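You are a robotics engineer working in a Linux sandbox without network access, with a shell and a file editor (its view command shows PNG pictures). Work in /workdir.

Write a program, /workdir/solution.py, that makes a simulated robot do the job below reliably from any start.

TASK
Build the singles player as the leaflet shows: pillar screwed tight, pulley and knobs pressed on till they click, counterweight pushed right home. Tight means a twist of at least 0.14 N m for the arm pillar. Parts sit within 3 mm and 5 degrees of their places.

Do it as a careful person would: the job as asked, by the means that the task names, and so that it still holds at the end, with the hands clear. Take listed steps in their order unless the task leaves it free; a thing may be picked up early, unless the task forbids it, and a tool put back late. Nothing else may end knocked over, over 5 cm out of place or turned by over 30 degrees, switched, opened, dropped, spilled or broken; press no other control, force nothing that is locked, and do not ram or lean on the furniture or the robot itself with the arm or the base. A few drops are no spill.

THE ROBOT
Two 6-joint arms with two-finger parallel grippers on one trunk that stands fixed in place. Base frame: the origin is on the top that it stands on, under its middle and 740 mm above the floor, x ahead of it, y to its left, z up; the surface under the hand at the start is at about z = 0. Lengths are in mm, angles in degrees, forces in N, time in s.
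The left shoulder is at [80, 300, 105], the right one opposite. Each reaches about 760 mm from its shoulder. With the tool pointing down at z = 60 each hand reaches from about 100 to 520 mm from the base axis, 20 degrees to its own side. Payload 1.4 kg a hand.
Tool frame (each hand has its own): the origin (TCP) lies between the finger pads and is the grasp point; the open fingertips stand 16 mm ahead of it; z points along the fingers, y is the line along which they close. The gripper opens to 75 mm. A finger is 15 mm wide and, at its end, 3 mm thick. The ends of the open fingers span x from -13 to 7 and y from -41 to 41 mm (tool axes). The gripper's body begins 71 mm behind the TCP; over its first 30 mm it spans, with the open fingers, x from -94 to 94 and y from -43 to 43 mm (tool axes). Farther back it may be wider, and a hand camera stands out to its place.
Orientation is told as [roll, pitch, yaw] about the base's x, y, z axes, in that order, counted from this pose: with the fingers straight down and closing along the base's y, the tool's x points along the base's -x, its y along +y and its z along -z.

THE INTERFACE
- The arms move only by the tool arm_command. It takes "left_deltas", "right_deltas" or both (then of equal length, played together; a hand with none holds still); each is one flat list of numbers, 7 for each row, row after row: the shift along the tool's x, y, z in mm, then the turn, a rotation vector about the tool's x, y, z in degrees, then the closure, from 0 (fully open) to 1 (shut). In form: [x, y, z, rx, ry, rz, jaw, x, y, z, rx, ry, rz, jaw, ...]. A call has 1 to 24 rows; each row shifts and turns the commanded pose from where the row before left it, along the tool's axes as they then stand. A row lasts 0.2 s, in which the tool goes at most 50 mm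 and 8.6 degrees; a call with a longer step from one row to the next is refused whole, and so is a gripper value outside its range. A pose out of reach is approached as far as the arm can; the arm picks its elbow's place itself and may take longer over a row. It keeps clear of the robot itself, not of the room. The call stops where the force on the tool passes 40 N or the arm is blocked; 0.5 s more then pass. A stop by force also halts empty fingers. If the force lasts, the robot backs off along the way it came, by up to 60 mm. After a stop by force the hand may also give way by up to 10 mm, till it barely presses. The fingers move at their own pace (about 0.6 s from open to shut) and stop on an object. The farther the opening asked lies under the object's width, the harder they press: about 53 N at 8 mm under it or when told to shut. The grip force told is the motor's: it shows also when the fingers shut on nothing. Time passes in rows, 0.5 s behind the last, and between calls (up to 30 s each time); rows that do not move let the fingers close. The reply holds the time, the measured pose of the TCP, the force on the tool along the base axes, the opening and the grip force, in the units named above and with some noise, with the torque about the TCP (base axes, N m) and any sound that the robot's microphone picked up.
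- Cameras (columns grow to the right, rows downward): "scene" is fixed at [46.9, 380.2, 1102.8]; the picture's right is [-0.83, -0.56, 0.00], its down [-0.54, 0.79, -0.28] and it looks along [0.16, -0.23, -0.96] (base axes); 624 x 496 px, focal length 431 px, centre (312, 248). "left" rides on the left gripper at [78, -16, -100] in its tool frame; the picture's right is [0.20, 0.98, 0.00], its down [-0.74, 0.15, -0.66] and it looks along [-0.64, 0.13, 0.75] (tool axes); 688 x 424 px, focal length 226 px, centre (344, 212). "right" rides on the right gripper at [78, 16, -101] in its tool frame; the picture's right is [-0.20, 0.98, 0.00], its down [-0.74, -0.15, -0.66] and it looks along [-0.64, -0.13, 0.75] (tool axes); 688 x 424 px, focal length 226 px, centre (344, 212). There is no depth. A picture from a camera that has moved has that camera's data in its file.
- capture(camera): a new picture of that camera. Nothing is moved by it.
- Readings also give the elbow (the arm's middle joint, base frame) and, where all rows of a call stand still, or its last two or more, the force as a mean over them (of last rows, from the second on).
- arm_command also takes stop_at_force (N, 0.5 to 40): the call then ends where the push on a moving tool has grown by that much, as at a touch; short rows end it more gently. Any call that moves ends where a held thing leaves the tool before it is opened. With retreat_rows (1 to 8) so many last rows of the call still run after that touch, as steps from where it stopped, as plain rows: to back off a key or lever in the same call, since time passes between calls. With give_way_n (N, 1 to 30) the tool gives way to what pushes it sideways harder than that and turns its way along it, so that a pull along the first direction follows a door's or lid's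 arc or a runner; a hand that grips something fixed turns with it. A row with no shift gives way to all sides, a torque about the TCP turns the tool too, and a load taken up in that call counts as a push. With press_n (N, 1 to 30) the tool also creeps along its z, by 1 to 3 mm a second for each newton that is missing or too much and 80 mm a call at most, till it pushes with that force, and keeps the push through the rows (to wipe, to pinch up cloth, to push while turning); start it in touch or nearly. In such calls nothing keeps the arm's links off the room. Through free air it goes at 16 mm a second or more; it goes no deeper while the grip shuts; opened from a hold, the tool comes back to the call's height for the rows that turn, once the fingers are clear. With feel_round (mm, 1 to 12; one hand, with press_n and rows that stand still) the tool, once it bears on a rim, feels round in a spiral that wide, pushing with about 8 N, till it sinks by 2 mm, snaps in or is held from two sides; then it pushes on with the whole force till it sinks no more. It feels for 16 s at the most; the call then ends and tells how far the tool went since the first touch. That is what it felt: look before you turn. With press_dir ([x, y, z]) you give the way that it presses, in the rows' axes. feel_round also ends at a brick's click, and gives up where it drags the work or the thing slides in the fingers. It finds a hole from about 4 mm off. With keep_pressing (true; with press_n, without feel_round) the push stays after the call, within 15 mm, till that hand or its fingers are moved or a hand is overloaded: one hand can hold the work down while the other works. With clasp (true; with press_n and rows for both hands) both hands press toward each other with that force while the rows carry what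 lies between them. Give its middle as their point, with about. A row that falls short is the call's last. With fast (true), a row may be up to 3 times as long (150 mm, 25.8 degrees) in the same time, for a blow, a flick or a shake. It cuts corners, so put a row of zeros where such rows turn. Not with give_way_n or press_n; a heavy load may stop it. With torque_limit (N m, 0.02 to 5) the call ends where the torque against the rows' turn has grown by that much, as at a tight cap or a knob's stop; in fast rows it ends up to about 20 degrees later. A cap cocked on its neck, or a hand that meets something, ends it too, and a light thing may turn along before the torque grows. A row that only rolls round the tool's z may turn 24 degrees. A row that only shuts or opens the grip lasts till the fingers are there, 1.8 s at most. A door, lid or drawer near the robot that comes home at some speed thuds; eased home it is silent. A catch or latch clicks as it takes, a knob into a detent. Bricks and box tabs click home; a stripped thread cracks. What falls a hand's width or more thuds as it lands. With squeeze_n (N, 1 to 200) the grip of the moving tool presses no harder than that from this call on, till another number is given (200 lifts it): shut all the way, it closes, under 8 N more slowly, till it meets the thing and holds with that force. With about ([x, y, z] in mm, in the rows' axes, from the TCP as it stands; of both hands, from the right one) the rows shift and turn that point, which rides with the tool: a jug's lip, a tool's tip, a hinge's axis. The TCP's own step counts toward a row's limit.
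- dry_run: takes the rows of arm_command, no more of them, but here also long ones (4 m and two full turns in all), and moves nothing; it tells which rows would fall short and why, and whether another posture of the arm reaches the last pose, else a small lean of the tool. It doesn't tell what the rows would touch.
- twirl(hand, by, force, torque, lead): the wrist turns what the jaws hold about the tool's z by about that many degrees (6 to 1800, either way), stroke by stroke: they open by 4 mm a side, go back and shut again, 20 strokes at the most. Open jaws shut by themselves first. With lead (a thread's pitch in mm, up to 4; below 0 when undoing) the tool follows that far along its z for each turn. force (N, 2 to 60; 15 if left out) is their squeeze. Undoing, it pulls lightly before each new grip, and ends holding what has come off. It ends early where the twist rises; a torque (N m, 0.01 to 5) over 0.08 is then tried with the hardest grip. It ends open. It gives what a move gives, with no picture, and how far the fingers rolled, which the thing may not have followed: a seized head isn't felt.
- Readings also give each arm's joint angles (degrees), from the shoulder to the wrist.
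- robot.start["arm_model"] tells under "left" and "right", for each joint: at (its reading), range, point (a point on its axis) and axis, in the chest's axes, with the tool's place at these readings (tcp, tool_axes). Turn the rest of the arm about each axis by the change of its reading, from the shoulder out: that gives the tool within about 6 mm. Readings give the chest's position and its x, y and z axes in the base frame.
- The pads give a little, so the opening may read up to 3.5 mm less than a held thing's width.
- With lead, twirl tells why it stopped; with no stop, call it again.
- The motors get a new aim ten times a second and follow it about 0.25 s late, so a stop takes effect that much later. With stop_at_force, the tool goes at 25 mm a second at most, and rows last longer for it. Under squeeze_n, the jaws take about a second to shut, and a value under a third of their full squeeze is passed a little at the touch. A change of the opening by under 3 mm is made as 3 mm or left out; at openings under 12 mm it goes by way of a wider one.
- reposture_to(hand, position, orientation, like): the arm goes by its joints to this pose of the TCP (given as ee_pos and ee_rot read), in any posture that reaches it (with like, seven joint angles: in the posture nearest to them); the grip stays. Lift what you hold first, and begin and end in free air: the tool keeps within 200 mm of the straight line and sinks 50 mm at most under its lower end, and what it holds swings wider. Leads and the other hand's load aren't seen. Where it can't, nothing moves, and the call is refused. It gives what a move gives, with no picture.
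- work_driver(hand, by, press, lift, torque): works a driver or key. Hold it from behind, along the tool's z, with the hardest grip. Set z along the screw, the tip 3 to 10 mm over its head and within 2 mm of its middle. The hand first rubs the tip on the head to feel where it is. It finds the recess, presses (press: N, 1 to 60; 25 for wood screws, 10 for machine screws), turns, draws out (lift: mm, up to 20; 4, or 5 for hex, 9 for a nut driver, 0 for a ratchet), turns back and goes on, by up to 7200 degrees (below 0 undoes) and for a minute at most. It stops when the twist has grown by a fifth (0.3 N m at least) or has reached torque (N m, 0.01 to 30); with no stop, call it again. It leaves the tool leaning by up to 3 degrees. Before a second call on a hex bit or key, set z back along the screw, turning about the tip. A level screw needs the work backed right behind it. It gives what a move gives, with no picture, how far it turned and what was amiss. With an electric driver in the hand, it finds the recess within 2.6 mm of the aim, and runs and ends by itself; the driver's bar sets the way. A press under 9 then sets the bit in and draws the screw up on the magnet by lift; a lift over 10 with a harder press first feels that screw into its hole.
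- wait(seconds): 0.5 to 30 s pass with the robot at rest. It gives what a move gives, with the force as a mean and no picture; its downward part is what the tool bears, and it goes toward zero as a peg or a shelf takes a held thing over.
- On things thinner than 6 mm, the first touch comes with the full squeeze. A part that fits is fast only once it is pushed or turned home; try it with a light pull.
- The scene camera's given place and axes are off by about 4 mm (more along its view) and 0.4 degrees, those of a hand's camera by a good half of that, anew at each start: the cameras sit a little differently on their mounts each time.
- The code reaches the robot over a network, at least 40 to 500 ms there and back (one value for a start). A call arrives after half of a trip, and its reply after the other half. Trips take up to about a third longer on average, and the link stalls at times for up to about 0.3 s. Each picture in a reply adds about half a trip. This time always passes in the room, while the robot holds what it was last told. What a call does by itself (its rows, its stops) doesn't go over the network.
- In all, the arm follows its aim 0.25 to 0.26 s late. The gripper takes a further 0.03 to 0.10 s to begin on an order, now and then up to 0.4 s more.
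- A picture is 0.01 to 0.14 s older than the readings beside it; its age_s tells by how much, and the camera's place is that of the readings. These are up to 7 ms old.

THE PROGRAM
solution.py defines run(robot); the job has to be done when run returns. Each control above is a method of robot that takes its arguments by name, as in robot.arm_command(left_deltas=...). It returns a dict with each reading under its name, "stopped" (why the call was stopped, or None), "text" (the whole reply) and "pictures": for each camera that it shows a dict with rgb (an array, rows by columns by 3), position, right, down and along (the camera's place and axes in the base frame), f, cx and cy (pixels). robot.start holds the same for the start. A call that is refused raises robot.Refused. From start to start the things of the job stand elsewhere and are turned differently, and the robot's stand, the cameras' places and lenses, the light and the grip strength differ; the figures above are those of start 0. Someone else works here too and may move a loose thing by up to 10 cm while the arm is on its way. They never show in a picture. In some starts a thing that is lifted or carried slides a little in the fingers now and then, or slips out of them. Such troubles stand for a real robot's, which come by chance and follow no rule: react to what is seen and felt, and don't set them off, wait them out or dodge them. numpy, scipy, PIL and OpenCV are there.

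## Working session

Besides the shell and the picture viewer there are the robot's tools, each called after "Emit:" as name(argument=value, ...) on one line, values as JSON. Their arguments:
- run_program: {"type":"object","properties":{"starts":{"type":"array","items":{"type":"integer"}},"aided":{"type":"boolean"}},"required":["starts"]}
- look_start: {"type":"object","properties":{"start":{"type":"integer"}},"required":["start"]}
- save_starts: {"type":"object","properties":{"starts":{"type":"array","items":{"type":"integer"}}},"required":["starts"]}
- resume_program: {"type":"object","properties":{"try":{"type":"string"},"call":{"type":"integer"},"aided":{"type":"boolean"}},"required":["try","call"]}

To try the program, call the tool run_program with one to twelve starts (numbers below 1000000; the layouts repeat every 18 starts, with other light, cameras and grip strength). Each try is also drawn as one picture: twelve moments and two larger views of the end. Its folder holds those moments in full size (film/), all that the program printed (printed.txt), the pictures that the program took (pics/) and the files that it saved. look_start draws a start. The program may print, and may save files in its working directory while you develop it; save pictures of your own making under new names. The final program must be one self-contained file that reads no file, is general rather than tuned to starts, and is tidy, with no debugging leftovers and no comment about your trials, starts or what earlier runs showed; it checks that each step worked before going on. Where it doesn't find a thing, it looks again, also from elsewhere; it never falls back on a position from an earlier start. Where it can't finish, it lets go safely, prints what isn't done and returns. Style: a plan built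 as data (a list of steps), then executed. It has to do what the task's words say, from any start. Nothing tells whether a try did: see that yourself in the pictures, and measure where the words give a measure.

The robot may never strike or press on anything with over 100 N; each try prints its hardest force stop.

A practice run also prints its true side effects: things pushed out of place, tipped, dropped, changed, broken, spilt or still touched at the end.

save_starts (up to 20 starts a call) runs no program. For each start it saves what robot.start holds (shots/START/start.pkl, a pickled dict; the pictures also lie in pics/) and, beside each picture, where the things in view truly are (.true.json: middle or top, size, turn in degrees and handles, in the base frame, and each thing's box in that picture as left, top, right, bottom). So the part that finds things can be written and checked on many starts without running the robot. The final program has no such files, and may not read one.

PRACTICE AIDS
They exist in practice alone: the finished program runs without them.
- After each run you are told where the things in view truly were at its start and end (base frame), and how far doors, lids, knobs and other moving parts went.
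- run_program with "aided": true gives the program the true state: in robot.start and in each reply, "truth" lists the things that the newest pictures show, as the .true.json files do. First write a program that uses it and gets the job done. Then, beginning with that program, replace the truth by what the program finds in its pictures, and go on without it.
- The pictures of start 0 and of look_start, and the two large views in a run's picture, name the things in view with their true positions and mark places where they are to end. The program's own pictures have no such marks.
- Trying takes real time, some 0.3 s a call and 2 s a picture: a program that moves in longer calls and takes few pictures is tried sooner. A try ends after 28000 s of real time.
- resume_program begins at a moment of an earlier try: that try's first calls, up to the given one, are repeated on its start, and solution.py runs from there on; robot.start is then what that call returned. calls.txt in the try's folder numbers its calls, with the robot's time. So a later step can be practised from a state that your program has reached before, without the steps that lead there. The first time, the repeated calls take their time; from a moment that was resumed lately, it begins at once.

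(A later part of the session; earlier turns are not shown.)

```bash
cd /workdir; ls; ls src dev runs; wc -l src/*; cat build.sh; cat src/a_geom.py src/b_kit.py
```

```text
__pycache__
build.sh
dev
pics
runs
shots
solution.py
src
start0
dev:
ba.py
cal_014_start1.pkl
cal_014_start2.pkl
crop.py
d1.py
d2.py
d3.py
d4.py
hook.py
k1.py
k2.py
k3.py
kin.py
lg.py
lib0.py
lib1.py
pv.py
rect.py
rp.py
s1.py
s2.py
s3.py
s4.py
s5.py
s6.py
s7.py
s8.py
s9.py
scenes0.png
scenes1.png
scenes2.png
sheet.py
sol.py
solh.py
survey.py
t1.py
t10.py
t11.py
t2.py
t3.py
t4.py
t5.py
t6.py
t7.py
t8.py
t9.py
v.png
v2.png
vis1.py
x1.py
x2.py
x3.py
x4.py
x5.pkl
x6.pkl
x7.pkl
x8.pkl

runs:
002_start1
003_start0
004_start0
005_start0
006_start0
007_start16
008_start0
008_start2
008_start6
009_start6
010_start1
010_start2
011_start1
011_start2
012_start1
012_start2
013_start2
014_start1
014_start2

src:
a_geom.py
b_kit.py
c_sight.py
d_arm.py
e_cell.py
g_plan.py
h_job.py
  254 src/a_geom.py
  111 src/b_kit.py
  144 src/c_sight.py
  289 src/d_arm.py
  269 src/e_cell.py
  155 src/g_plan.py
  185 src/h_job.py
 1407 total
#!/bin/bash
# usage: build.sh [dev add-on files]
cd /workdir; cat src/[a-z]_*.py > dev/sol.py; cat dev/sol.py "$@" > solution.py; cat dev/sol.py dev/hook.py > dev/solh.py; python3 -m py_compile solution.py; wc -l dev/sol.py
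"""Builds the singles player from its kit, with two soft arms that work by sight and feel.

The arms first calibrate themselves on the plinth and the mat and find the parts by fitting
models to their pictures. Then they work through PLAN, one part after the other.
Lengths are in mm and angles in degrees; a pose is a 4 x 4 matrix.
"""
import copy
import itertools
import re
from dataclasses import dataclass

import cv2
import numpy as np
from scipy.optimize import least_squares
from scipy.spatial import ConvexHull
from scipy.spatial.transform import Rotation


class Trouble(Exception):
    """A move did not work out as it was meant to."""


# ---------------------------------------------------------------- poses and solids

EYE = np.eye(4)
UP = np.array([0., 0., 1.])


def shift(x=0., y=0., z=0.):
    T = EYE.copy()
    T[:3, 3] = x, y, z
    return T


def turn(i, j, angle):
    T = EYE.copy()
    T[i, i] = T[j, j] = np.cos(np.radians(angle))
    T[j, i] = np.sin(np.radians(angle))
    T[i, j] = -T[j, i]
    return T


def rx(angle):
    return turn(1, 2, angle)


def ry(angle):
    return turn(2, 0, angle)


def rz(angle):
    return turn(0, 1, angle)


def twist(v):
    """The pose that a shift and a rotation vector make."""
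    T = shift(*v[:3])
    T[:3, :3] = cv2.Rodrigues(np.radians(np.asarray(v[3:], float)))[0]
    return T


def untwist(T):
    w = np.array([T[2, 1] - T[1, 2], T[0, 2] - T[2, 0], T[1, 0] - T[0, 1]]) / 2
    sine = norm(w)
    angle = np.degrees(np.arctan2(sine, (np.trace(T) - 2) / 2))
    return np.r_[T[:3, 3], w * angle / max(sine, 1e-12)]


def inv(T):
    out = EYE.copy()
    out[:3, :3] = T[:3, :3].T
    out[:3, 3] = -T[:3, 3] @ T[:3, :3]
    return out


def move(T, points):
    return np.asarray(points) @ T[:3, :3].T + T[:3, 3]


def unmove(T, points):
    return (points - T[:3, 3]) @ T[:3, :3]


def norm(v):
    return np.sqrt(np.sum(np.square(v), axis=-1))


def unit(v):
    return v / np.maximum(norm(v), 1e-12)[..., None]


def angle_between(a, b):
    return np.degrees(np.arccos(np.clip(unit(a) @ unit(b), -1, 1)))


def heading(v):
    return np.degrees(np.arctan2(v[1], v[0]))


def levelled(X, z):
    """The pose X set upright at height z."""
    return shift(X[0, 3], X[1, 3], z) @ rz(heading(X[:, 0]))


def dotted(lines, step):
    """Points along straight lines, and the lines' direction at each."""
    points, ways = [np.zeros((0, 3))], [np.zeros((0, 3))]
    for a, b in lines:
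        a, b = np.asarray(a, float), np.asarray(b, float)
        n = max(1, int(norm(b - a) / step))
        points.append(a + (np.arange(n)[:, None] + .5) / n * (b - a))
        ways.append(np.tile(unit(b - a), (n, 1)))
    return np.vstack(points), np.vstack(ways)


def circle(radius, z, n):
    a = np.arange(n) * 2 * np.pi / n
    return np.c_[radius * np.cos(a), radius * np.sin(a), z + 0 * a]


class Solid:
    """A convex body, or a ring if it has a bore along its own z; `at` places it."""

    def __init__(self, corners, at=EYE, bore=0., colour=None):
        corners = np.asarray(corners, float)
        hull = ConvexHull(corners)
        self.at, self.bore, self.colour = at, bore, colour
        self.corners = corners[hull.vertices]
        self.planes = hull.equations[np.unique(hull.equations.round(3), axis=0, return_index=True)[1]]
        self.middle = (corners.min(0) + corners.max(0)) / 2
        self.radius = norm(corners - self.middle).max()
        creases = [corners[np.delete(face, k)] for i, face in enumerate(hull.simplices)
                   for k, j in enumerate(hull.neighbors[i])
                   if i < j and hull.equations[i, :3] @ hull.equations[j, :3] < .999]
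        self.dots = np.vstack([self.corners, dotted(creases, max(3.5, self.radius / 12))[0]])
        self.rims = dotted([], 1)

    def moved(self, T):
        other = copy.copy(self)
        other.at = T @ self.at
        return other

    def gap(self, points):
        """How far each point lies outside, at least."""
        p = unmove(self.at, points)
        gaps = (p @ self.planes[:, :3].T + self.planes[:, 3]).max(-1)
        return np.maximum(gaps, self.bore - norm(p[..., :2])) if self.bore else gaps

    def hides(self, eye, points, grow=0.):
        """Which points this body screens from the eye."""
        eye = unmove(self.at, eye)
        rays = unmove(self.at, points) - eye
        far = norm(rays)
        rays /= far[:, None]
        to = self.middle - eye
        near = np.flatnonzero(to @ to - (rays @ to) ** 2 < (self.radius + grow) ** 2)
        hidden = np.zeros(len(points), bool)
        if len(near):
            rays = rays[near]
            slope = rays @ self.planes[:, :3].T
            meet = (grow - .05 - self.planes[:, :3] @ eye - self.planes[:, 3]) / (slope + 1e-12)
            enter = np.where(slope < 0, meet, 0).max(1)
            leave = np.minimum(np.where(slope >= 0, meet, 1e9).min(1), far[near] - .3)
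            widest = np.maximum(*(norm((eye + rays * t[:, None])[:, :2]) for t in (enter, leave)))
            hidden[near] = (enter < leave) & (widest >= self.bore - grow)
        return hidden

    def limbs(self, eye):
        """The lines of the outline that depend on where it is seen from."""
        return []

    def edges(self, eye):
        points, ways = dotted(self.limbs(unmove(self.at, eye)), 1.2)
        return (move(self.at, np.vstack([self.rims[0], points])),
                np.vstack([self.rims[1], ways]) @ self.at[:3, :3].T)


class Lathe(Solid):
    """A turned body, given by (radius, z) pairs; marks are further circles that show."""

    def __init__(self, profile, marks=(), **more):
        widest = max(r for r, _ in profile)
        sides = 12 if widest < 5 else 24 if widest < 50 else 48
        super().__init__(np.vstack([circle(r, z, sides) for r, z in profile]), **more)
        self.profile = profile
        rims = np.vstack([circle(r, z, int(14 + 24 * np.sqrt(max(r - 2, 0)))) for r, z in [*profile, *marks]])
        self.rims = rims, unit(np.cross(UP, rims))
        if self.bore:
            self.dots = np.vstack([self.dots, *(circle(self.bore, z, 48) for _, z in profile)])

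    def limbs(self, eye):
        lines = []
        for (r0, z0), (r1, z1) in zip(self.profile, self.profile[1:]):
            cosine = (r0 + (r1 - r0) * (eye[2] - z0) / (z1 - z0)) / max(norm(eye[:2]), 1e-6)
            if abs(cosine) < 1 and z1 - z0 > 2.5:
                for side in (1, -1):
                    T = rz(heading(eye) + side * np.degrees(np.arccos(cosine)))
                    lines.append(move(T, [(r0, 0, z0), (r1, 0, z1)]))
        return lines


class Box(Solid):
    """A box whose upright edges may be rounded; marks are further lines that show."""

    def __init__(self, low, high, rounded=0., marks=(), step=1.2, **more):
        (x0, y0, z0), (x1, y1, z1) = low, high
        self.rounded, self.span = rounded, (z0, z1)
        self.posts = np.array([(x1, y1), (x0, y1), (x0, y0), (x1, y0)]) - rounded * np.array(
            [(1, 1), (-1, 1), (-1, -1), (1, -1)])
        ring = [post + rounded * np.array([np.cos(a), np.sin(a)]) for i, post in enumerate(self.posts)
                for a in (i + np.linspace(0, 1, 4 if rounded else 1)) * np.pi / 2]
        super().__init__([(*p, z) for p in ring for z in self.span], **more)
        lines = [((*a, z), (*b, z)) for a, b in zip(ring, ring[1:] + ring[:1]) for z in self.span]
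        uprights = [] if rounded else [((*p, z0), (*p, z1)) for p in ring]
        self.rims = dotted([*lines, *uprights, *marks], step)

    def limbs(self, eye):
        lines = []
        for (i, post), side in itertools.product(enumerate(self.posts if self.rounded else []), (1, -1)):
            away = eye[:2] - post
            a = np.radians(heading(away)) + side * np.arccos(min(1, self.rounded / norm(away)))
            if (a - i * np.pi / 2) % (2 * np.pi) < np.pi / 2:
                lines.append([(*(post + self.rounded * np.array([np.cos(a), np.sin(a)])), z) for z in self.span])
        return lines


def placed(solids, T):
    return [solid.moved(T) for solid in solids]


def dots_of(solids):
    return np.vstack([move(solid.at, solid.dots) for solid in solids])


class Obstacles:
    """Solids that stand on the table, gathered for quick questions about the room between them."""

    def __init__(self, solids):
        self.solids = solids
        self.middles = np.array([move(s.at, s.middle) for s in solids])
        self.radii = np.array([s.radius for s in solids])
        self.dots = [move(s.at, s.dots) for s in solids]

    def room(self, movers, enough, hopeless=0.):
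        """The least gap to the moving solids; it counts no further than `enough`."""
        least = enough
        for mover in movers:
            dots, middle = move(mover.at, mover.dots), move(mover.at, mover.middle)
            for i in np.flatnonzero(mover.gap(self.middles) - self.radii < least):
                if self.solids[i].gap(middle) - mover.radius < least:
                    least = min(least, self.solids[i].gap(dots).min(), mover.gap(self.dots[i]).min())
                    if least < hopeless:
                        return least
        return least


# ---------------------------------------------------------------- the kit and the leaflet's steps

MAT_TOP, PLINTH_TOP = 8., 46.
SPINDLE, IDLER_POST, MOTOR = shift(-38.1, 5.1), shift(-68.8, 36), shift(-87.2, 54.4)
STUD, SOCKET = shift(100.3, 58.3), shift(100.4, -32)
VOLUME_SHAFT, SPEED_SHAFT = shift(45, -84.1), shift(-112.2, -86.3)


def rod(radius, z0, z1, **more):
    return Lathe([(radius, z0), (radius, z1)], **more)


def ring(radius, bore, height, **more):
    return rod(radius, 0, height, bore=bore, marks=[(bore, 0), (bore, height)], **more)


def frame(x, y, z):
    corners = [(x, y, z), (-x, y, z), (-x, -y, z), (x, -y, z)]
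    return list(zip(corners, corners[1:] + corners[:1]))


PLINTH = [Box((-135, -107.9, -30.4), (135, 107.9, 0), 7.5, step=3, colour='brown'),
          rod(3.5, 0, 46.5, at=SPINDLE), rod(3, 0, 18.3, at=IDLER_POST),
          rod(2.5, 0, 12.5, at=MOTOR), rod(7.6, 0, 1, at=MOTOR),
          rod(4.1, 0, 12.8, at=STUD), rod(16, 0, 1.1, at=STUD),
          rod(3, 0, 9.9, at=VOLUME_SHAFT), rod(3, 0, 10, at=SPEED_SHAFT),
          Box((-12.2, -10.25, 0), (12.2, 10.25, 11.7), 2, frame(8.4, 6.3, 11.7), at=SOCKET)]
MAT = [Box((-155, -410, -8), (155, 410, 0), 20, step=6, colour='blue')]
LEAFLET = [Solid([(x, y, z) for x, z in ((0, 0), (135, 265), (193, 0)) for y in (-210, 210)], colour='white')]
TABLE = Box((-70, -900, -40), (900, 900, 0), step=100)
STAND = [rod(49, 0, 45), rod(38, 45, 115), Solid(np.vstack([circle(24, 100, 8), circle(30, 650, 8) - (190, 0, 0)])),
         *(Box((23, y - 101, 0), (97, y + 101, 12), step=100) for y in (300, -300))]


@dataclass(eq=False)
class Part:
    """A loose part. Its own frame has z along its bore or post, and its foot at z = 0."""
    name: str
    solids: list            # the fingers take the first of them
    band: tuple             # the stretch of z where they may take it
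    folds: int = 0          # how many ways round it fits; 0 for any
    sides: tuple = ()       # if it is not round: the turns about z from which it can be taken
    two_faced: bool = False  # the same either way up

    def width(self, side):
        return np.ptp(move(rz(-side), self.solids[0].corners)[:, 1])

    def lowest(self, X):
        return min(move(X @ solid.at, solid.corners)[:, 2].min() for solid in self.solids)

    def middle(self, X):
        return move(X, self.solids[0].middle)


ALONG_TUBE = shift(0, 0, 12) @ rx(-90)
BEARING = Part('brass bearing', [rod(13.8, 0, 10, marks=[(3.7, 0), (3.7, 10)], colour='yellow')],
               (0, 10), two_faced=True)
HUB = Part('platter hub', [rod(26, 0, 10, marks=[(4, 0)], colour='black'),
                           Lathe([(15.1, 10), (15.1, 18.5), (13.6, 20)], [(3.7, 20)], colour='black')], (0, 10))
PULLEY = Part('motor pulley', [rod(8, 0, 16, marks=[(3.3, 0)], colour='yellow')], (0, 16))
IDLER = Part('idler wheel', [rod(16.8, 0, 17, marks=[(3.1, 0), (3.1, 17)], colour='orange')], (0, 17), two_faced=True)
PLATTER = Part('spoked platter', [ring(24.9, 15.7, 10, colour='grey'), ring(86, 64.6, 10, colour='grey'),
                                  *(Box((24, -7.5, 1), (64.6, 7.5, 9), step=2.5, at=rz(a), colour='grey')
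                                    for a in (45, 135, 225, 315))],
               (0, 10), folds=4, sides=(0, 90, 180, 270), two_faced=True)
ADAPTER = Part('singles adapter', [Lathe([(18.3, 0), (18.3, 9.7), (14.8, 14)], [(3.5, 14), (3.7, 0)],
                                         colour='yellow')], (0, 10))
PILLAR = Part('arm pillar', [rod(13, 0, 30, marks=[(4.5, 0)], colour='grey'), rod(2.9, 30, 53.5, colour='grey')],
              (6, 30))
REST = Part('arm rest', [Box((-8, -5.9, 0), (8, 5.9, 39.4), colour='black'),
                         *(Box((x, -5.9, 39.4), (x + 2.4, 5.9, 48.5), colour='black') for x in (-8, 5.6))],
            (18, 39), folds=2, sides=(0, 90, 180, 270))
TONE_ARM = Part('tone arm', [rod(11.4, 0, 22, marks=[(3.4, 22)], colour='black'),
                             rod(4.25, -124.8, -11, at=ALONG_TUBE, colour='grey'),
                             rod(6.5, 10, 15.6, at=ALONG_TUBE, colour='black'),
                             rod(3.7, 15.6, 41.3, at=ALONG_TUBE, colour='grey'),
                             Box((-8.9, -156.3, 13), (8.9, -124.8, 16.6), colour='black'),
                             Box((-6.4, -154.2, 0), (6.4, -133.5, 13), colour='red'),
                             Box((8.9, -146.4, 14.6), (21.1, -141.7, 15.8), colour='black')],
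                (0, 22), folds=1, sides=(90, 270, 65, 115, 245, 295))
WEIGHT = Part('counterweight', [rod(12, 0, 18.3, marks=[(5.6, 0), (5.6, 18.3)], colour='black')],
              (0, 18), two_faced=True)
VOLUME_KNOB = Part('volume knob', [rod(14.1, 0, 18, marks=[(4, 0)], colour='cream')], (0, 18))
SPEED_KNOB = Part('speed knob', [rod(10.2, 0, 18, marks=[(4, 0)], colour='red')], (0, 18))


@dataclass(eq=False)
class Step:
    part: Part
    how: str            # 'slip' on, 'click' on, 'screw' on, or 'push' on from behind
    seat: np.ndarray    # where it ends, in the plinth's frame
    travel: float       # how far it slides along its own z from the first touch to its seat


PLAN = [
    Step(BEARING, 'slip', SPINDLE, 48),
    Step(HUB, 'slip', SPINDLE @ shift(z=10), 38),
    Step(PULLEY, 'click', MOTOR @ shift(z=1), 13),
    Step(IDLER, 'slip', IDLER_POST, 20),
    Step(PLATTER, 'slip', SPINDLE @ shift(z=20), 10),
    Step(ADAPTER, 'slip', SPINDLE @ shift(z=30), 18),
    Step(PILLAR, 'screw', STUD @ shift(z=1), 13),
    Step(REST, 'slip', SOCKET, 12),
    Step(TONE_ARM, 'slip', STUD @ shift(z=31), 24),
    Step(WEIGHT, 'push', STUD @ shift(z=31) @ ALONG_TUBE @ shift(z=15.6), 26),
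    Step(VOLUME_KNOB, 'click', VOLUME_SHAFT, 11.5),
    Step(SPEED_KNOB, 'click', SPEED_SHAFT, 11.5),
]
PARTS = [step.part for step in PLAN]
```

```bash
cd /workdir; cat src/c_sight.py src/d_arm.py
```

```text
# ---------------------------------------------------------------- pictures and model fitting

COARSE = (7, 5, 3.5, 2.3, 1.5, 1, .7, .6)       # how far off, in pixels, an edge is looked for, round by round
FINE = COARSE[2:]

# Colours as log(red / green), log(blue / green) and log(brightness / the table's), with how far each strays.
COLOURS = {'table': ((.15, -.37, 0), (.05, .09, .4)),
           'blue': ((-.17, .15, -.1), (.06, .06, .4)),
           'brown': ((.42, -.3, -.7), (.09, .12, .5)),
           'white': ((0, -.03, .45), (.04, .06, .3)),
           'grey': ((0, 0, .05), (.04, .06, .3)),
           'black': ((0, .02, -1.1), (.07, .1, .45)),
           'red': ((1.2, -.05, -.3), (.35, .2, .4)),
           'orange': ((.7, -.6, 0), (.15, .2, .35)),
           'yellow': ((.2, -1.3, -.1), (.1, .4, .55)),
           'cream': ((.05, -.27, .35), (.03, .06, .2))}
NAMES = list(COLOURS)


def colour_names(rgb):
    """The nearest of COLOURS for each pixel, once the table has set the white balance."""
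    r, g, b = np.log(cv2.GaussianBlur(rgb.astype(np.float32), (0, 0), .6) + 4).transpose(2, 0, 1)
    tones = np.dstack([r - g, b - g, np.log(rgb.mean(2, dtype=np.float32) + 4)])
    wood = (abs(tones[..., 0] - .15) < .14) & (abs(tones[..., 1] + .38) < .17) & (tones[..., 2] > 4.3)
    usual = np.median(tones[wood], axis=0) - COLOURS['table'][0] if wood.sum() > 2000 else (0, 0, 4.9)
    tones -= np.float32(usual)
    return np.argmin([np.square((tones - np.float32(mean)) / np.float32(stray)).sum(2) + 2 * np.log(stray).sum()
                      for mean, stray in COLOURS.values()], axis=0).astype(np.uint8)


class View:
    """A picture with its camera's pose and the parts of the robot that screen it."""

    def __init__(self, picture):
        self.rgb = picture['rgb']
        self.lab = cv2.cvtColor(self.rgb.astype(np.float32) / 255, cv2.COLOR_RGB2Lab)
        self.focal, self.centre = picture['f'], np.array([picture['cx'], picture['cy']]) - .5
        self.size = np.array(self.rgb.shape[1::-1])
        self.T = shift(*picture['position'])
        self.T[:3, :3] = Rotation.from_matrix(np.c_[picture['right'], picture['down'], picture['along']]).as_matrix()
        self.names = colour_names(self.rgb)
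        self.screens = []

    @property
    def eye(self):
        return self.T[:3, 3]

    def pixels(self, points):
        p = unmove(self.T, points)
        return self.centre + self.focal * p[..., :2] / np.maximum(p[..., 2:], 1e-3)

    def rays(self, pixels):
        flat = (pixels - self.centre) / self.focal
        return np.concatenate([flat, np.ones_like(flat[..., :1])], -1) @ self.T[:3, :3].T

    def sees(self, points, screens=(), own=()):
        pixels = self.pixels(points)
        seen = np.flatnonzero(((pixels > 3) & (pixels < self.size - 4)).all(1))
        for solids, grow in ((own, 0), (self.screens, 1.5), (screens, 1.)):
            for solid in solids:
                seen = seen[~solid.hides(self.eye, points[seen], grow)]
        return np.isin(np.arange(len(points)), seen)

    def evidence(self, colour, against, stride):
        """Far points behind a grid of pixels, with +1 where the colour shows and -1 where it plainly doesn't."""
        v, u = np.mgrid[stride // 2:self.size[1]:stride, stride // 2:self.size[0]:stride].reshape(2, -1)
        names = self.names[v, u]
        votes = 1. * (names == NAMES.index(colour)) - np.isin(names, [NAMES.index(name) for name in against])
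        far = self.eye + 3000 * self.rays(np.c_[u, v])
        on_table = TABLE.hides(self.eye, far) | (colour == 'white')
        keep = (votes != 0) & on_table & self.sees(self.eye + (far - self.eye) * .3)
        return far[keep], votes[keep]

    def steps(self, pixels, along, across, reach):
        """Where the colour steps, looking across an edge from each pixel, and how much each step counts."""
        offsets = np.arange(-reach - 1, reach + 1.01, .5)
        grid = (pixels[:, None, None] + offsets[:, None, None] * across[:, None, None]
                + np.array([-1, 0, 1])[:, None] * along[:, None, None]).astype(np.float32).reshape(len(pixels), -1, 2)
        colours = cv2.remap(self.lab, grid[..., 0], grid[..., 1], cv2.INTER_CUBIC, borderMode=cv2.BORDER_REPLICATE)
        colours = colours.reshape(len(pixels), -1, 3, 3).mean(2)
        slope = norm((colours[:, 2:] - colours[:, :-2]) * (1, 1.5, 1.5))
        before, here, after = slope[:, :-2], slope[:, 1:-1], slope[:, 2:]
        peak = (here >= before) & (here > after) & (here > 1.5)
        where = offsets[2:-2] + peak * .25 * (before - after) / np.minimum(before - 2 * here + after, -1e-6)
        return where, peak * here ** 2.5 / (here ** 2 + 36)


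@dataclass
class Fit:
    pose: np.ndarray
    support: float      # the share of the model's visible edges that the pictures show
    count: int          # how many points of its edges were in view
    info: np.ndarray    # how firmly the pictures fix the pose


def fit(views, solids, X, spread, about=None, rounds=COARSE, screens=()):
    """Moves a model from the pose X till its edges lie on those in the pictures.

    `spread` tells how far it may shift and turn along the axes of the frame `about`.
    """
    about = shift(*move(X, solids[0].middle)) if about is None else about
    prior, total = np.diag(1 / np.square(np.array(spread, float))), np.zeros(6)
    for blur in rounds:
        found, model = [], placed(solids, X)
        for view in views:
            points, ways = (np.vstack(a) for a in zip(*(solid.edges(view.eye) for solid in model)))
            seen = view.sees(points, screens, model)
            if seen.sum() < 5:
                continue
            points, pixels = points[seen], view.pixels(points[seen])
            along = unit(view.pixels(points + .1 * ways[seen]) - pixels)
            across = np.c_[-along[:, 1], along[:, 0]]
            p = unmove(view.T, points)
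            pull = np.c_[across, -(across * p[:, :2]).sum(1) / p[:, 2]] * view.focal / p[:, 2:]
            pull = pull @ view.T[:3, :3].T @ about[:3, :3]
            found.append((np.c_[pull, np.radians(np.cross(unmove(about, points), pull))],
                          *view.steps(pixels, along, across, np.ceil(2.5 * blur))))
        if not found:
            return Fit(X, 0., 0, np.zeros((6, 6)))
        J, where, worth = (np.vstack(a) for a in zip(*found))
        change = np.zeros(6)
        for _ in range(4):
            weights = worth * np.exp(-.5 * np.square((where - (J @ change)[:, None]) / blur))
            mass = weights.sum(1)
            sure = mass / (mass + .5)
            weighted = J.T * sure / (4 * blur ** 2)
            misses = (weights * where).sum(1) / (mass + 1e-9)
            change = np.linalg.solve(weighted @ J + prior, weighted @ misses - prior @ total)
        total += change
        X = about @ twist(change) @ inv(about) @ X
    return Fit(X, sure.mean(), len(sure), weighted @ J)


def best_of(score, start, spread, rounds=9, tries=50):
    """Where the score is highest, by a shrinking random search."""
    random = np.random.default_rng(0)
    best, spread = np.array([start], float), np.array(spread, float)
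    for _ in range(rounds):
        guesses = np.vstack([best, best.mean(0) + spread * random.normal(size=(tries, len(spread)))])
        best = guesses[np.argsort([-score(guess) for guess in guesses])[:8]]
        spread = .4 * spread + .6 * best.std(0)
    return best[0]


# ---------------------------------------------------------------- the arms

LOW = np.array([-148., -88, 2, -88, 2, -118])
HIGH = np.array([173., 118, 175, 88, 178, 118])
PLAY = np.array([.3, .7, .47, .34, .35, .4])       # how far friction lets each joint trail its command
STIFFNESS = np.array([80., 80, 80, 10, 10, 10])    # of the joints, in N m a radian
PARKED = np.array([-50., -25, 100, 75, 90, 0])
OPEN = 75.
GRIPPER = shift(-44, 0, -166.3) @ ry(180)

FINGER = np.array([(7.5, 0, 15.5), (-4, 0, 15.5), (-18, 0, 0), (-45, 0, -36), (-60, 0, -65), (8, 0, -65),
                   (7.5, 3, 15.5), (-4, 3, 15.5), (7.5, 7.6, -10), (8, 25, -55), (8, 25, -70), (-60, 25, -65)])
FINGERS = [Solid(FINGER * (1, side, 1)) for side in (1, -1)]
HAND = [Box((-94, -50, -105), (10, 50, -68), step=50), Box((-82, -38, -205), (-6, 38, -105), step=50)]
CAMERA_BODY = np.array([(x, y, z) for x in (62, 94) for y in (-33, 1) for z in (-84, -120)]
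                       + [(0, y, z) for y in (-10, 10) for z in (-118, -145)])
LINKS = [rod(50, -105, 45), Box((-36, -40, 30), (36, 40, 300), step=50),
         Solid([(x, y, z) for y in (-42, 42) for x, z in ((-38, -36), (-38, 96), (40, -36), (280, 25), (280, 96))]),
         Box((-40, -45, -105), (40, 45, 30), step=50)]

# Edges of the left gripper's two fingers that its camera sees, as from the finger's inner face.
FINGER_EDGES = {-1: [((6.8, -2.1, 14.7), (6, -7.1, -11.2)), ((6, -7.1, -11.2), (7.2, -24.5, -55.5)),
                     ((7.8, -24.7, -62.3), (8, -4.8, -62.3)), ((-3.1, .9, 13.6), (-21.1, .7, -10.3)),
                     ((-21.1, .7, -10.3), (-40.3, .7, -52.6))],
                1: [((6.7, 2.5, 14.7), (5.9, 7.7, -10)), ((5.9, 7.7, -10), (7.3, 23.4, -53.3)),
                    ((6.6, -.7, 14.1), (7.4, 2.6, -54.2)), ((-18.7, .5, .6), (-43.1, .5, -33.8)),
                    ((7.8, -29.9, -64.2), (7.8, 22.1, -64.1))]}


class Wires(Solid):
    """Lines that show in a picture but screen nothing."""

    def __init__(self, lines):
        self.at, self.rims = EYE, dotted(lines, 2.5)

    def hides(self, eye, points, grow=0.):
        return np.zeros(len(points), bool)


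def fingers(width):
    return [finger.moved(shift(y=side * width / 2)) for finger, side in zip(FINGERS, (1, -1))]


def read_pose(position, orientation):
    return shift(*position) @ rz(orientation[2]) @ ry(orientation[1]) @ rx(orientation[0]) @ ry(180)


class Arm:
    """One arm: its kinematics as read and as calibrated, and moves that allow for its soft joints."""

    def __init__(self, robot, name):
        self.robot, self.name, self.side = robot, name, 1 if name == 'left' else -1
        self.camera_body = Solid(CAMERA_BODY * (1, self.side, 1))
        self.errors = np.zeros(12)      # joint offsets, shift of the foot, sag of three joints
        self.droop = np.zeros(6)        # the middle of each joint's play
        self.strain = np.zeros(6)       # how far the command leads each joint for the sake of a push
        self.jaw, self.heard = OPEN, ''
        self.take(robot.start)
        self.aim, self.home = self.frames(self.q)[-1], self.q
        self.rated_mount = self.mount = inv(self.aim) @ View(robot.start['pictures'][name]).T

    # Kinematics

    def frames(self, q):
        """The links' poses and the tool's, going by the readings alone."""
        foot = shift(60, 300 * self.side, 105) @ rz(-self.side * q[0])
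        upper = foot @ shift(20) @ ry(q[1])
        fore = upper @ shift(z=264) @ ry(q[2] - 90)
        wrist = fore @ shift(245, 0, 60) @ ry(q[3] - 90)
        tool = wrist @ shift(z=-74) @ rx(self.side * (q[4] - 90)) @ rz(self.side * q[5]) @ GRIPPER
        return foot, upper, fore, wrist, tool

    def joints(self, T):
        """The inverse of frames, or None beyond the arm's length."""
        T = T @ inv(GRIPPER)
        wrist = T[:3, 3] - (60, 300 * self.side, 105)
        azimuth = heading(wrist)
        M = rz(-azimuth) @ T
        pitch = np.arctan2(M[0, 2], M[2, 2])
        angles = self.elbow(norm(wrist[:2]) - 20 + 74 * np.sin(pitch), wrist[2] + 74 * np.cos(pitch))
        if angles is None:
            return None
        return np.array([-self.side * azimuth, *angles, np.degrees(pitch) - sum(angles) + 180,
                         90 - self.side * np.degrees(np.arcsin(M[1, 2])), self.side * heading(M[1, 1::-1])])

    @staticmethod
    def elbow(out, up):
        """The shoulder's and the elbow's angle that put the forearm's end there."""
        fore = np.hypot(245, 60)
        cosine = (out ** 2 + up ** 2 - 264 ** 2 - fore ** 2) / (2 * 264 * fore)
        if abs(cosine) > .99:
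            return None
        bend = np.arccos(cosine)
        return np.degrees([np.arctan2(out, up) - np.arctan2(fore * np.sin(bend), 264 + fore * cosine),
                           bend + np.arctan2(60, 245)])

    def offsets(self, q, errors):
        """How far the joints truly stand from their readings."""
        upper, fore, hand = np.radians(np.cumsum(q[1:4]) - (0, 90, 180))
        wrist = -1.04 * np.sin(hand)
        elbow = .1 * wrist + .44 * np.cos(fore) + .11 * np.sin(fore)
        return errors[:6] + np.r_[0, errors[9:] * (elbow + .8 * np.sin(upper), elbow, wrist), 0, 0]

    def tool(self, q=None, errors=None):
        """Where the tool truly is."""
        q, errors = self.q if q is None else q, self.errors if errors is None else errors
        return shift(*errors[6:9]) @ self.frames(q + self.offsets(q, errors))[-1]

    def solve(self, T, spare=1.5):
        """The readings at which the tool truly is at T, or None if that is too near a joint's limit."""
        true = self.joints(shift(*-self.errors[6:9]) @ T)
        if true is None:
            return None
        q = true - self.offsets(true - self.errors[:6], self.errors)
        return q if (q > LOW + spare).all() and (q < HIGH - spare).all() else None

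    def body(self, q=None, width=None):
        """The solids of the hand, and those of the links."""
        q = self.q if q is None else q
        *links, tool = (shift(*self.errors[6:9]) @ T for T in self.frames(q + self.offsets(q, self.errors)))
        hand = placed([*fingers(self.width if width is None else width), *HAND, self.camera_body], tool)
        return hand, [link.moved(T) for link, T in zip(LINKS, links)]

    # Commands

    def take(self, reply):
        self.q = self.joints(read_pose(reply[self.name + '_ee_pos'], reply[self.name + '_ee_rot']))
        self.width, self.force = reply[self.name + '_width'], np.array(reply[self.name + '_force'])
        self.stopped, self.text = reply['stopped'], reply['text']
        self.heard += self.text

    def resign(self):
        """Gives up the commanded pose for the one that was reached, as the robot does after a stop."""
        self.aim, self.strain = self.frames(self.q)[-1], np.zeros(6)

    def send(self, aims, **options):
        """Commands these poses of the tool, in the readings' terms, one a row."""
        rows = []
        for aim in aims:
            step = untwist(inv(self.aim) @ aim)
            for left in range(int(max(norm(step[:3]) / 49, norm(step[3:]) / 8.4)) + 1, 0, -1):
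                step = untwist(inv(self.aim) @ aim) / left
                rows.append([*step, 1 - self.jaw / OPEN])
                self.aim = self.aim @ twist(step)
        for i in range(0, len(rows), 24):
            self.take(self.robot.arm_command(**{self.name + '_deltas': np.ravel(rows[i:i + 24]).tolist()}, **options))
            if self.stopped or 'out of reach' in self.text:
                self.resign() if self.stopped else self.recentre()
                return False
        return True

    def allows(self, path, last):
        """Whether the robot, which keeps well clear of itself, would go through the path's last postures."""
        picks = np.unique(np.linspace(0, len(path) - 1, 20).round().astype(int))
        aims = [self.aim, *(self.frames(path[i])[-1] for i in picks)]
        rows = [[*untwist(inv(a) @ b), 1 - self.jaw / OPEN] for a, b in zip(aims, aims[1:])]
        try:
            text = self.robot.dry_run(**{self.name + '_deltas': np.ravel(rows).tolist()})['text']
        except self.robot.Refused:
            return True
        short = re.search(r'short: row ([\d, ]+)', text)
        return not short or picks[int(re.findall(r'\d+', short[1])[-1]) - 1] < len(path) - last

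    def cramped(self, q):
        """Whether the hand comes near the arm's own foot or the mast."""
        hand, links = self.body(q, OPEN)
        return Obstacles(links[:2] + STAND[:3]).room(hand, 36, 36) < 36

    def drive(self, path, strain=None):
        """Takes the joints along a path, leading each by its play and, in touch, by the strain that it is to bear."""
        lead, at = np.clip(self.joints(self.aim) - self.q + self.droop - self.strain, -PLAY, PLAY) - self.droop, self.q
        self.strain = np.zeros(6) if strain is None else strain
        way, run, aims = np.zeros(6), np.zeros(6), []
        for q in path:
            moving = abs(q - at) > .04
            now = np.where(moving, np.sign(q - at), way)
            run = np.where(now == way, run, 0) + moving * abs(q - at)
            lead = np.where(moving, now * PLAY - self.droop, lead)
            way, at = now, np.where(moving, q, at)
            aims.append(self.frames(np.clip(at + lead + self.strain, LOW + .2, HIGH - .2))[-1])
        done = self.send(aims)
        if done and strain is None:
            self.droop += .4 * (run > .8) * (self.q - self.joints(self.aim) + way * PLAY - self.droop)
        return done

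    def nudge(self, goal):
        """A small correction, made with the joints that can make it most exactly."""
        now = self.tool()
        lead = self.joints(self.aim) - self.q + self.droop
        J = np.array([untwist(inv(now) @ self.tool(self.q + row)) for row in np.eye(6)]).T
        scale = np.array([1, 1, 1, .8, .8, .8])
        J, miss = J * scale[:, None], untwist(inv(now) @ goal) * scale
        best = None
        for used in itertools.product((0, 1), repeat=6):
            A = J * used
            change = np.linalg.solve(A.T @ A + .3 * np.eye(6), A.T @ miss)
            doubt = np.where(lead * np.sign(change) > .3 * PLAY, .1, .2)
            cost = np.square(miss - A @ change).sum() + np.square(A * doubt).sum()
            if best is None or cost < best[0]:
                best = cost, change
        way = np.sign(best[1])
        lead = np.where(way == 0, np.clip(lead, -.5 * PLAY, .5 * PLAY), way * np.maximum(lead * way, .65 * PLAY))
        return self.send([self.frames(np.clip(self.q + best[1] + lead - self.droop, LOW + .2, HIGH - .2))[-1]])

    def straight(self, goal, start=None, step=20.):
        """The joints' path for a straight move, or None if it leaves the arm's reach."""
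        start = self.tool() if start is None else start
        v = untwist(inv(start) @ goal)
        n = int(max(norm(v[:3]) / step, norm(v[3:]) / 5)) + 1
        path = [self.solve(start @ twist(v * t), .3) for t in np.r_[np.arange(1, n) / n, 1 - .2 / n, 1]]
        return None if any(q is None for q in path) else path

    def glide(self, goal, step=20., force=None):
        """Moves the tool straight to the goal, pushing there with the force if one is given."""
        path = self.straight(goal, step=step)
        if path is None:
            raise Trouble(f'the {self.name} arm cannot reach there')
        strain = None
        if force is not None:
            levers = np.array([self.tool(self.q + row)[:3, 3] for row in np.eye(6)]) - self.tool()[:3, 3]
            strain = np.degrees(np.degrees(levers / 1000) @ force / STIFFNESS)
        if not self.drive(path, strain):
            raise Trouble(f'the {self.name} arm was stopped: {self.stopped}')

    def settle(self, goal, within):
        """Corrects the tool's pose in free air till it is within so many mm of the goal."""
        for _ in range(5):
            miss = untwist(inv(goal) @ self.tool())
            if norm(miss[:3]) < within and norm(miss[3:]) < 1.2:
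                break
            if not self.nudge(goal):
                raise Trouble(f'the {self.name} arm was stopped: {self.stopped}')

    def push(self, goal, way, most, beyond=1.5):
        """Goes on along `way` till it is past the goal or pushes with `most`. Gives how far it stays short.

        The tool keeps the goal's orientation but follows whatever guides it sideways.
        """
        force, was = 0., None
        for _ in range(20):
            at = self.tool()[:3, 3]
            short = (goal[:3, 3] - at) @ way
            if was is not None:
                force = max(0., force + .7 * (stride - was + short))
                if short < -beyond or force > most:
                    break
            stride, was = np.clip(short + 3, 5, 5 if was is None else 9), short
            self.glide(shift(*at + stride * way - goal[:3, 3]) @ goal, 4, force * way)
            self.trace(short, force)
        return short

    def ease(self):
        """Ends a push where the tool stands."""
        self.drive([self.q] * 2, np.zeros(6))

    def recentre(self):
        """Makes the present pose the commanded one, after a call that has moved the command by itself."""
        roll, pitch, yaw = Rotation.from_matrix((self.frames(self.q)[-1] @ ry(180))[:3, :3]).as_euler('xyz', degrees=True)
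        self.resign()
        self.take(self.robot.reposture_to(hand=self.name, position=self.aim[:3, 3].tolist(), orientation=[roll, pitch, yaw]))

    def grip(self, width, **options):
        self.jaw = float(np.clip(width, 0, OPEN))
        self.send([self.aim], **options)

    # The hand's camera

    def look(self):
        view = View(self.robot.capture(camera=self.name)['pictures'][self.name])
        view.arm, view.q, view.width = self, self.q, self.width
        self.aim_view(view)
        return view

    def aim_view(self, view):
        hand, links = self.body(view.q, view.width)
        view.T, view.screens = self.tool(view.q) @ self.mount, hand[:-1] + links[:2]

    def find_mount(self, views):
        """Measures how the camera sits on the hand, from the open fingers in its pictures."""
        lines = [(np.array(line) + (0, side * OPEN / 2, 0)) * (1, self.side, 1)
                 for side, edges in FINGER_EDGES.items() for line in edges]
        views = [copy.copy(view) for view in views]
        for view in views:
            view.T, view.screens = self.rated_mount, []
        fits = [fit(views, [Wires(lines)], shift(x, y), (2.5, 2.5, 2.5, .2, .2, .2), self.rated_mount, FINE)
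                for x in (-2.5, 2.5) for y in (-2, 2)]
        self.mount = inv(max(fits, key=lambda f: f.support).pose) @ self.rated_mount
```

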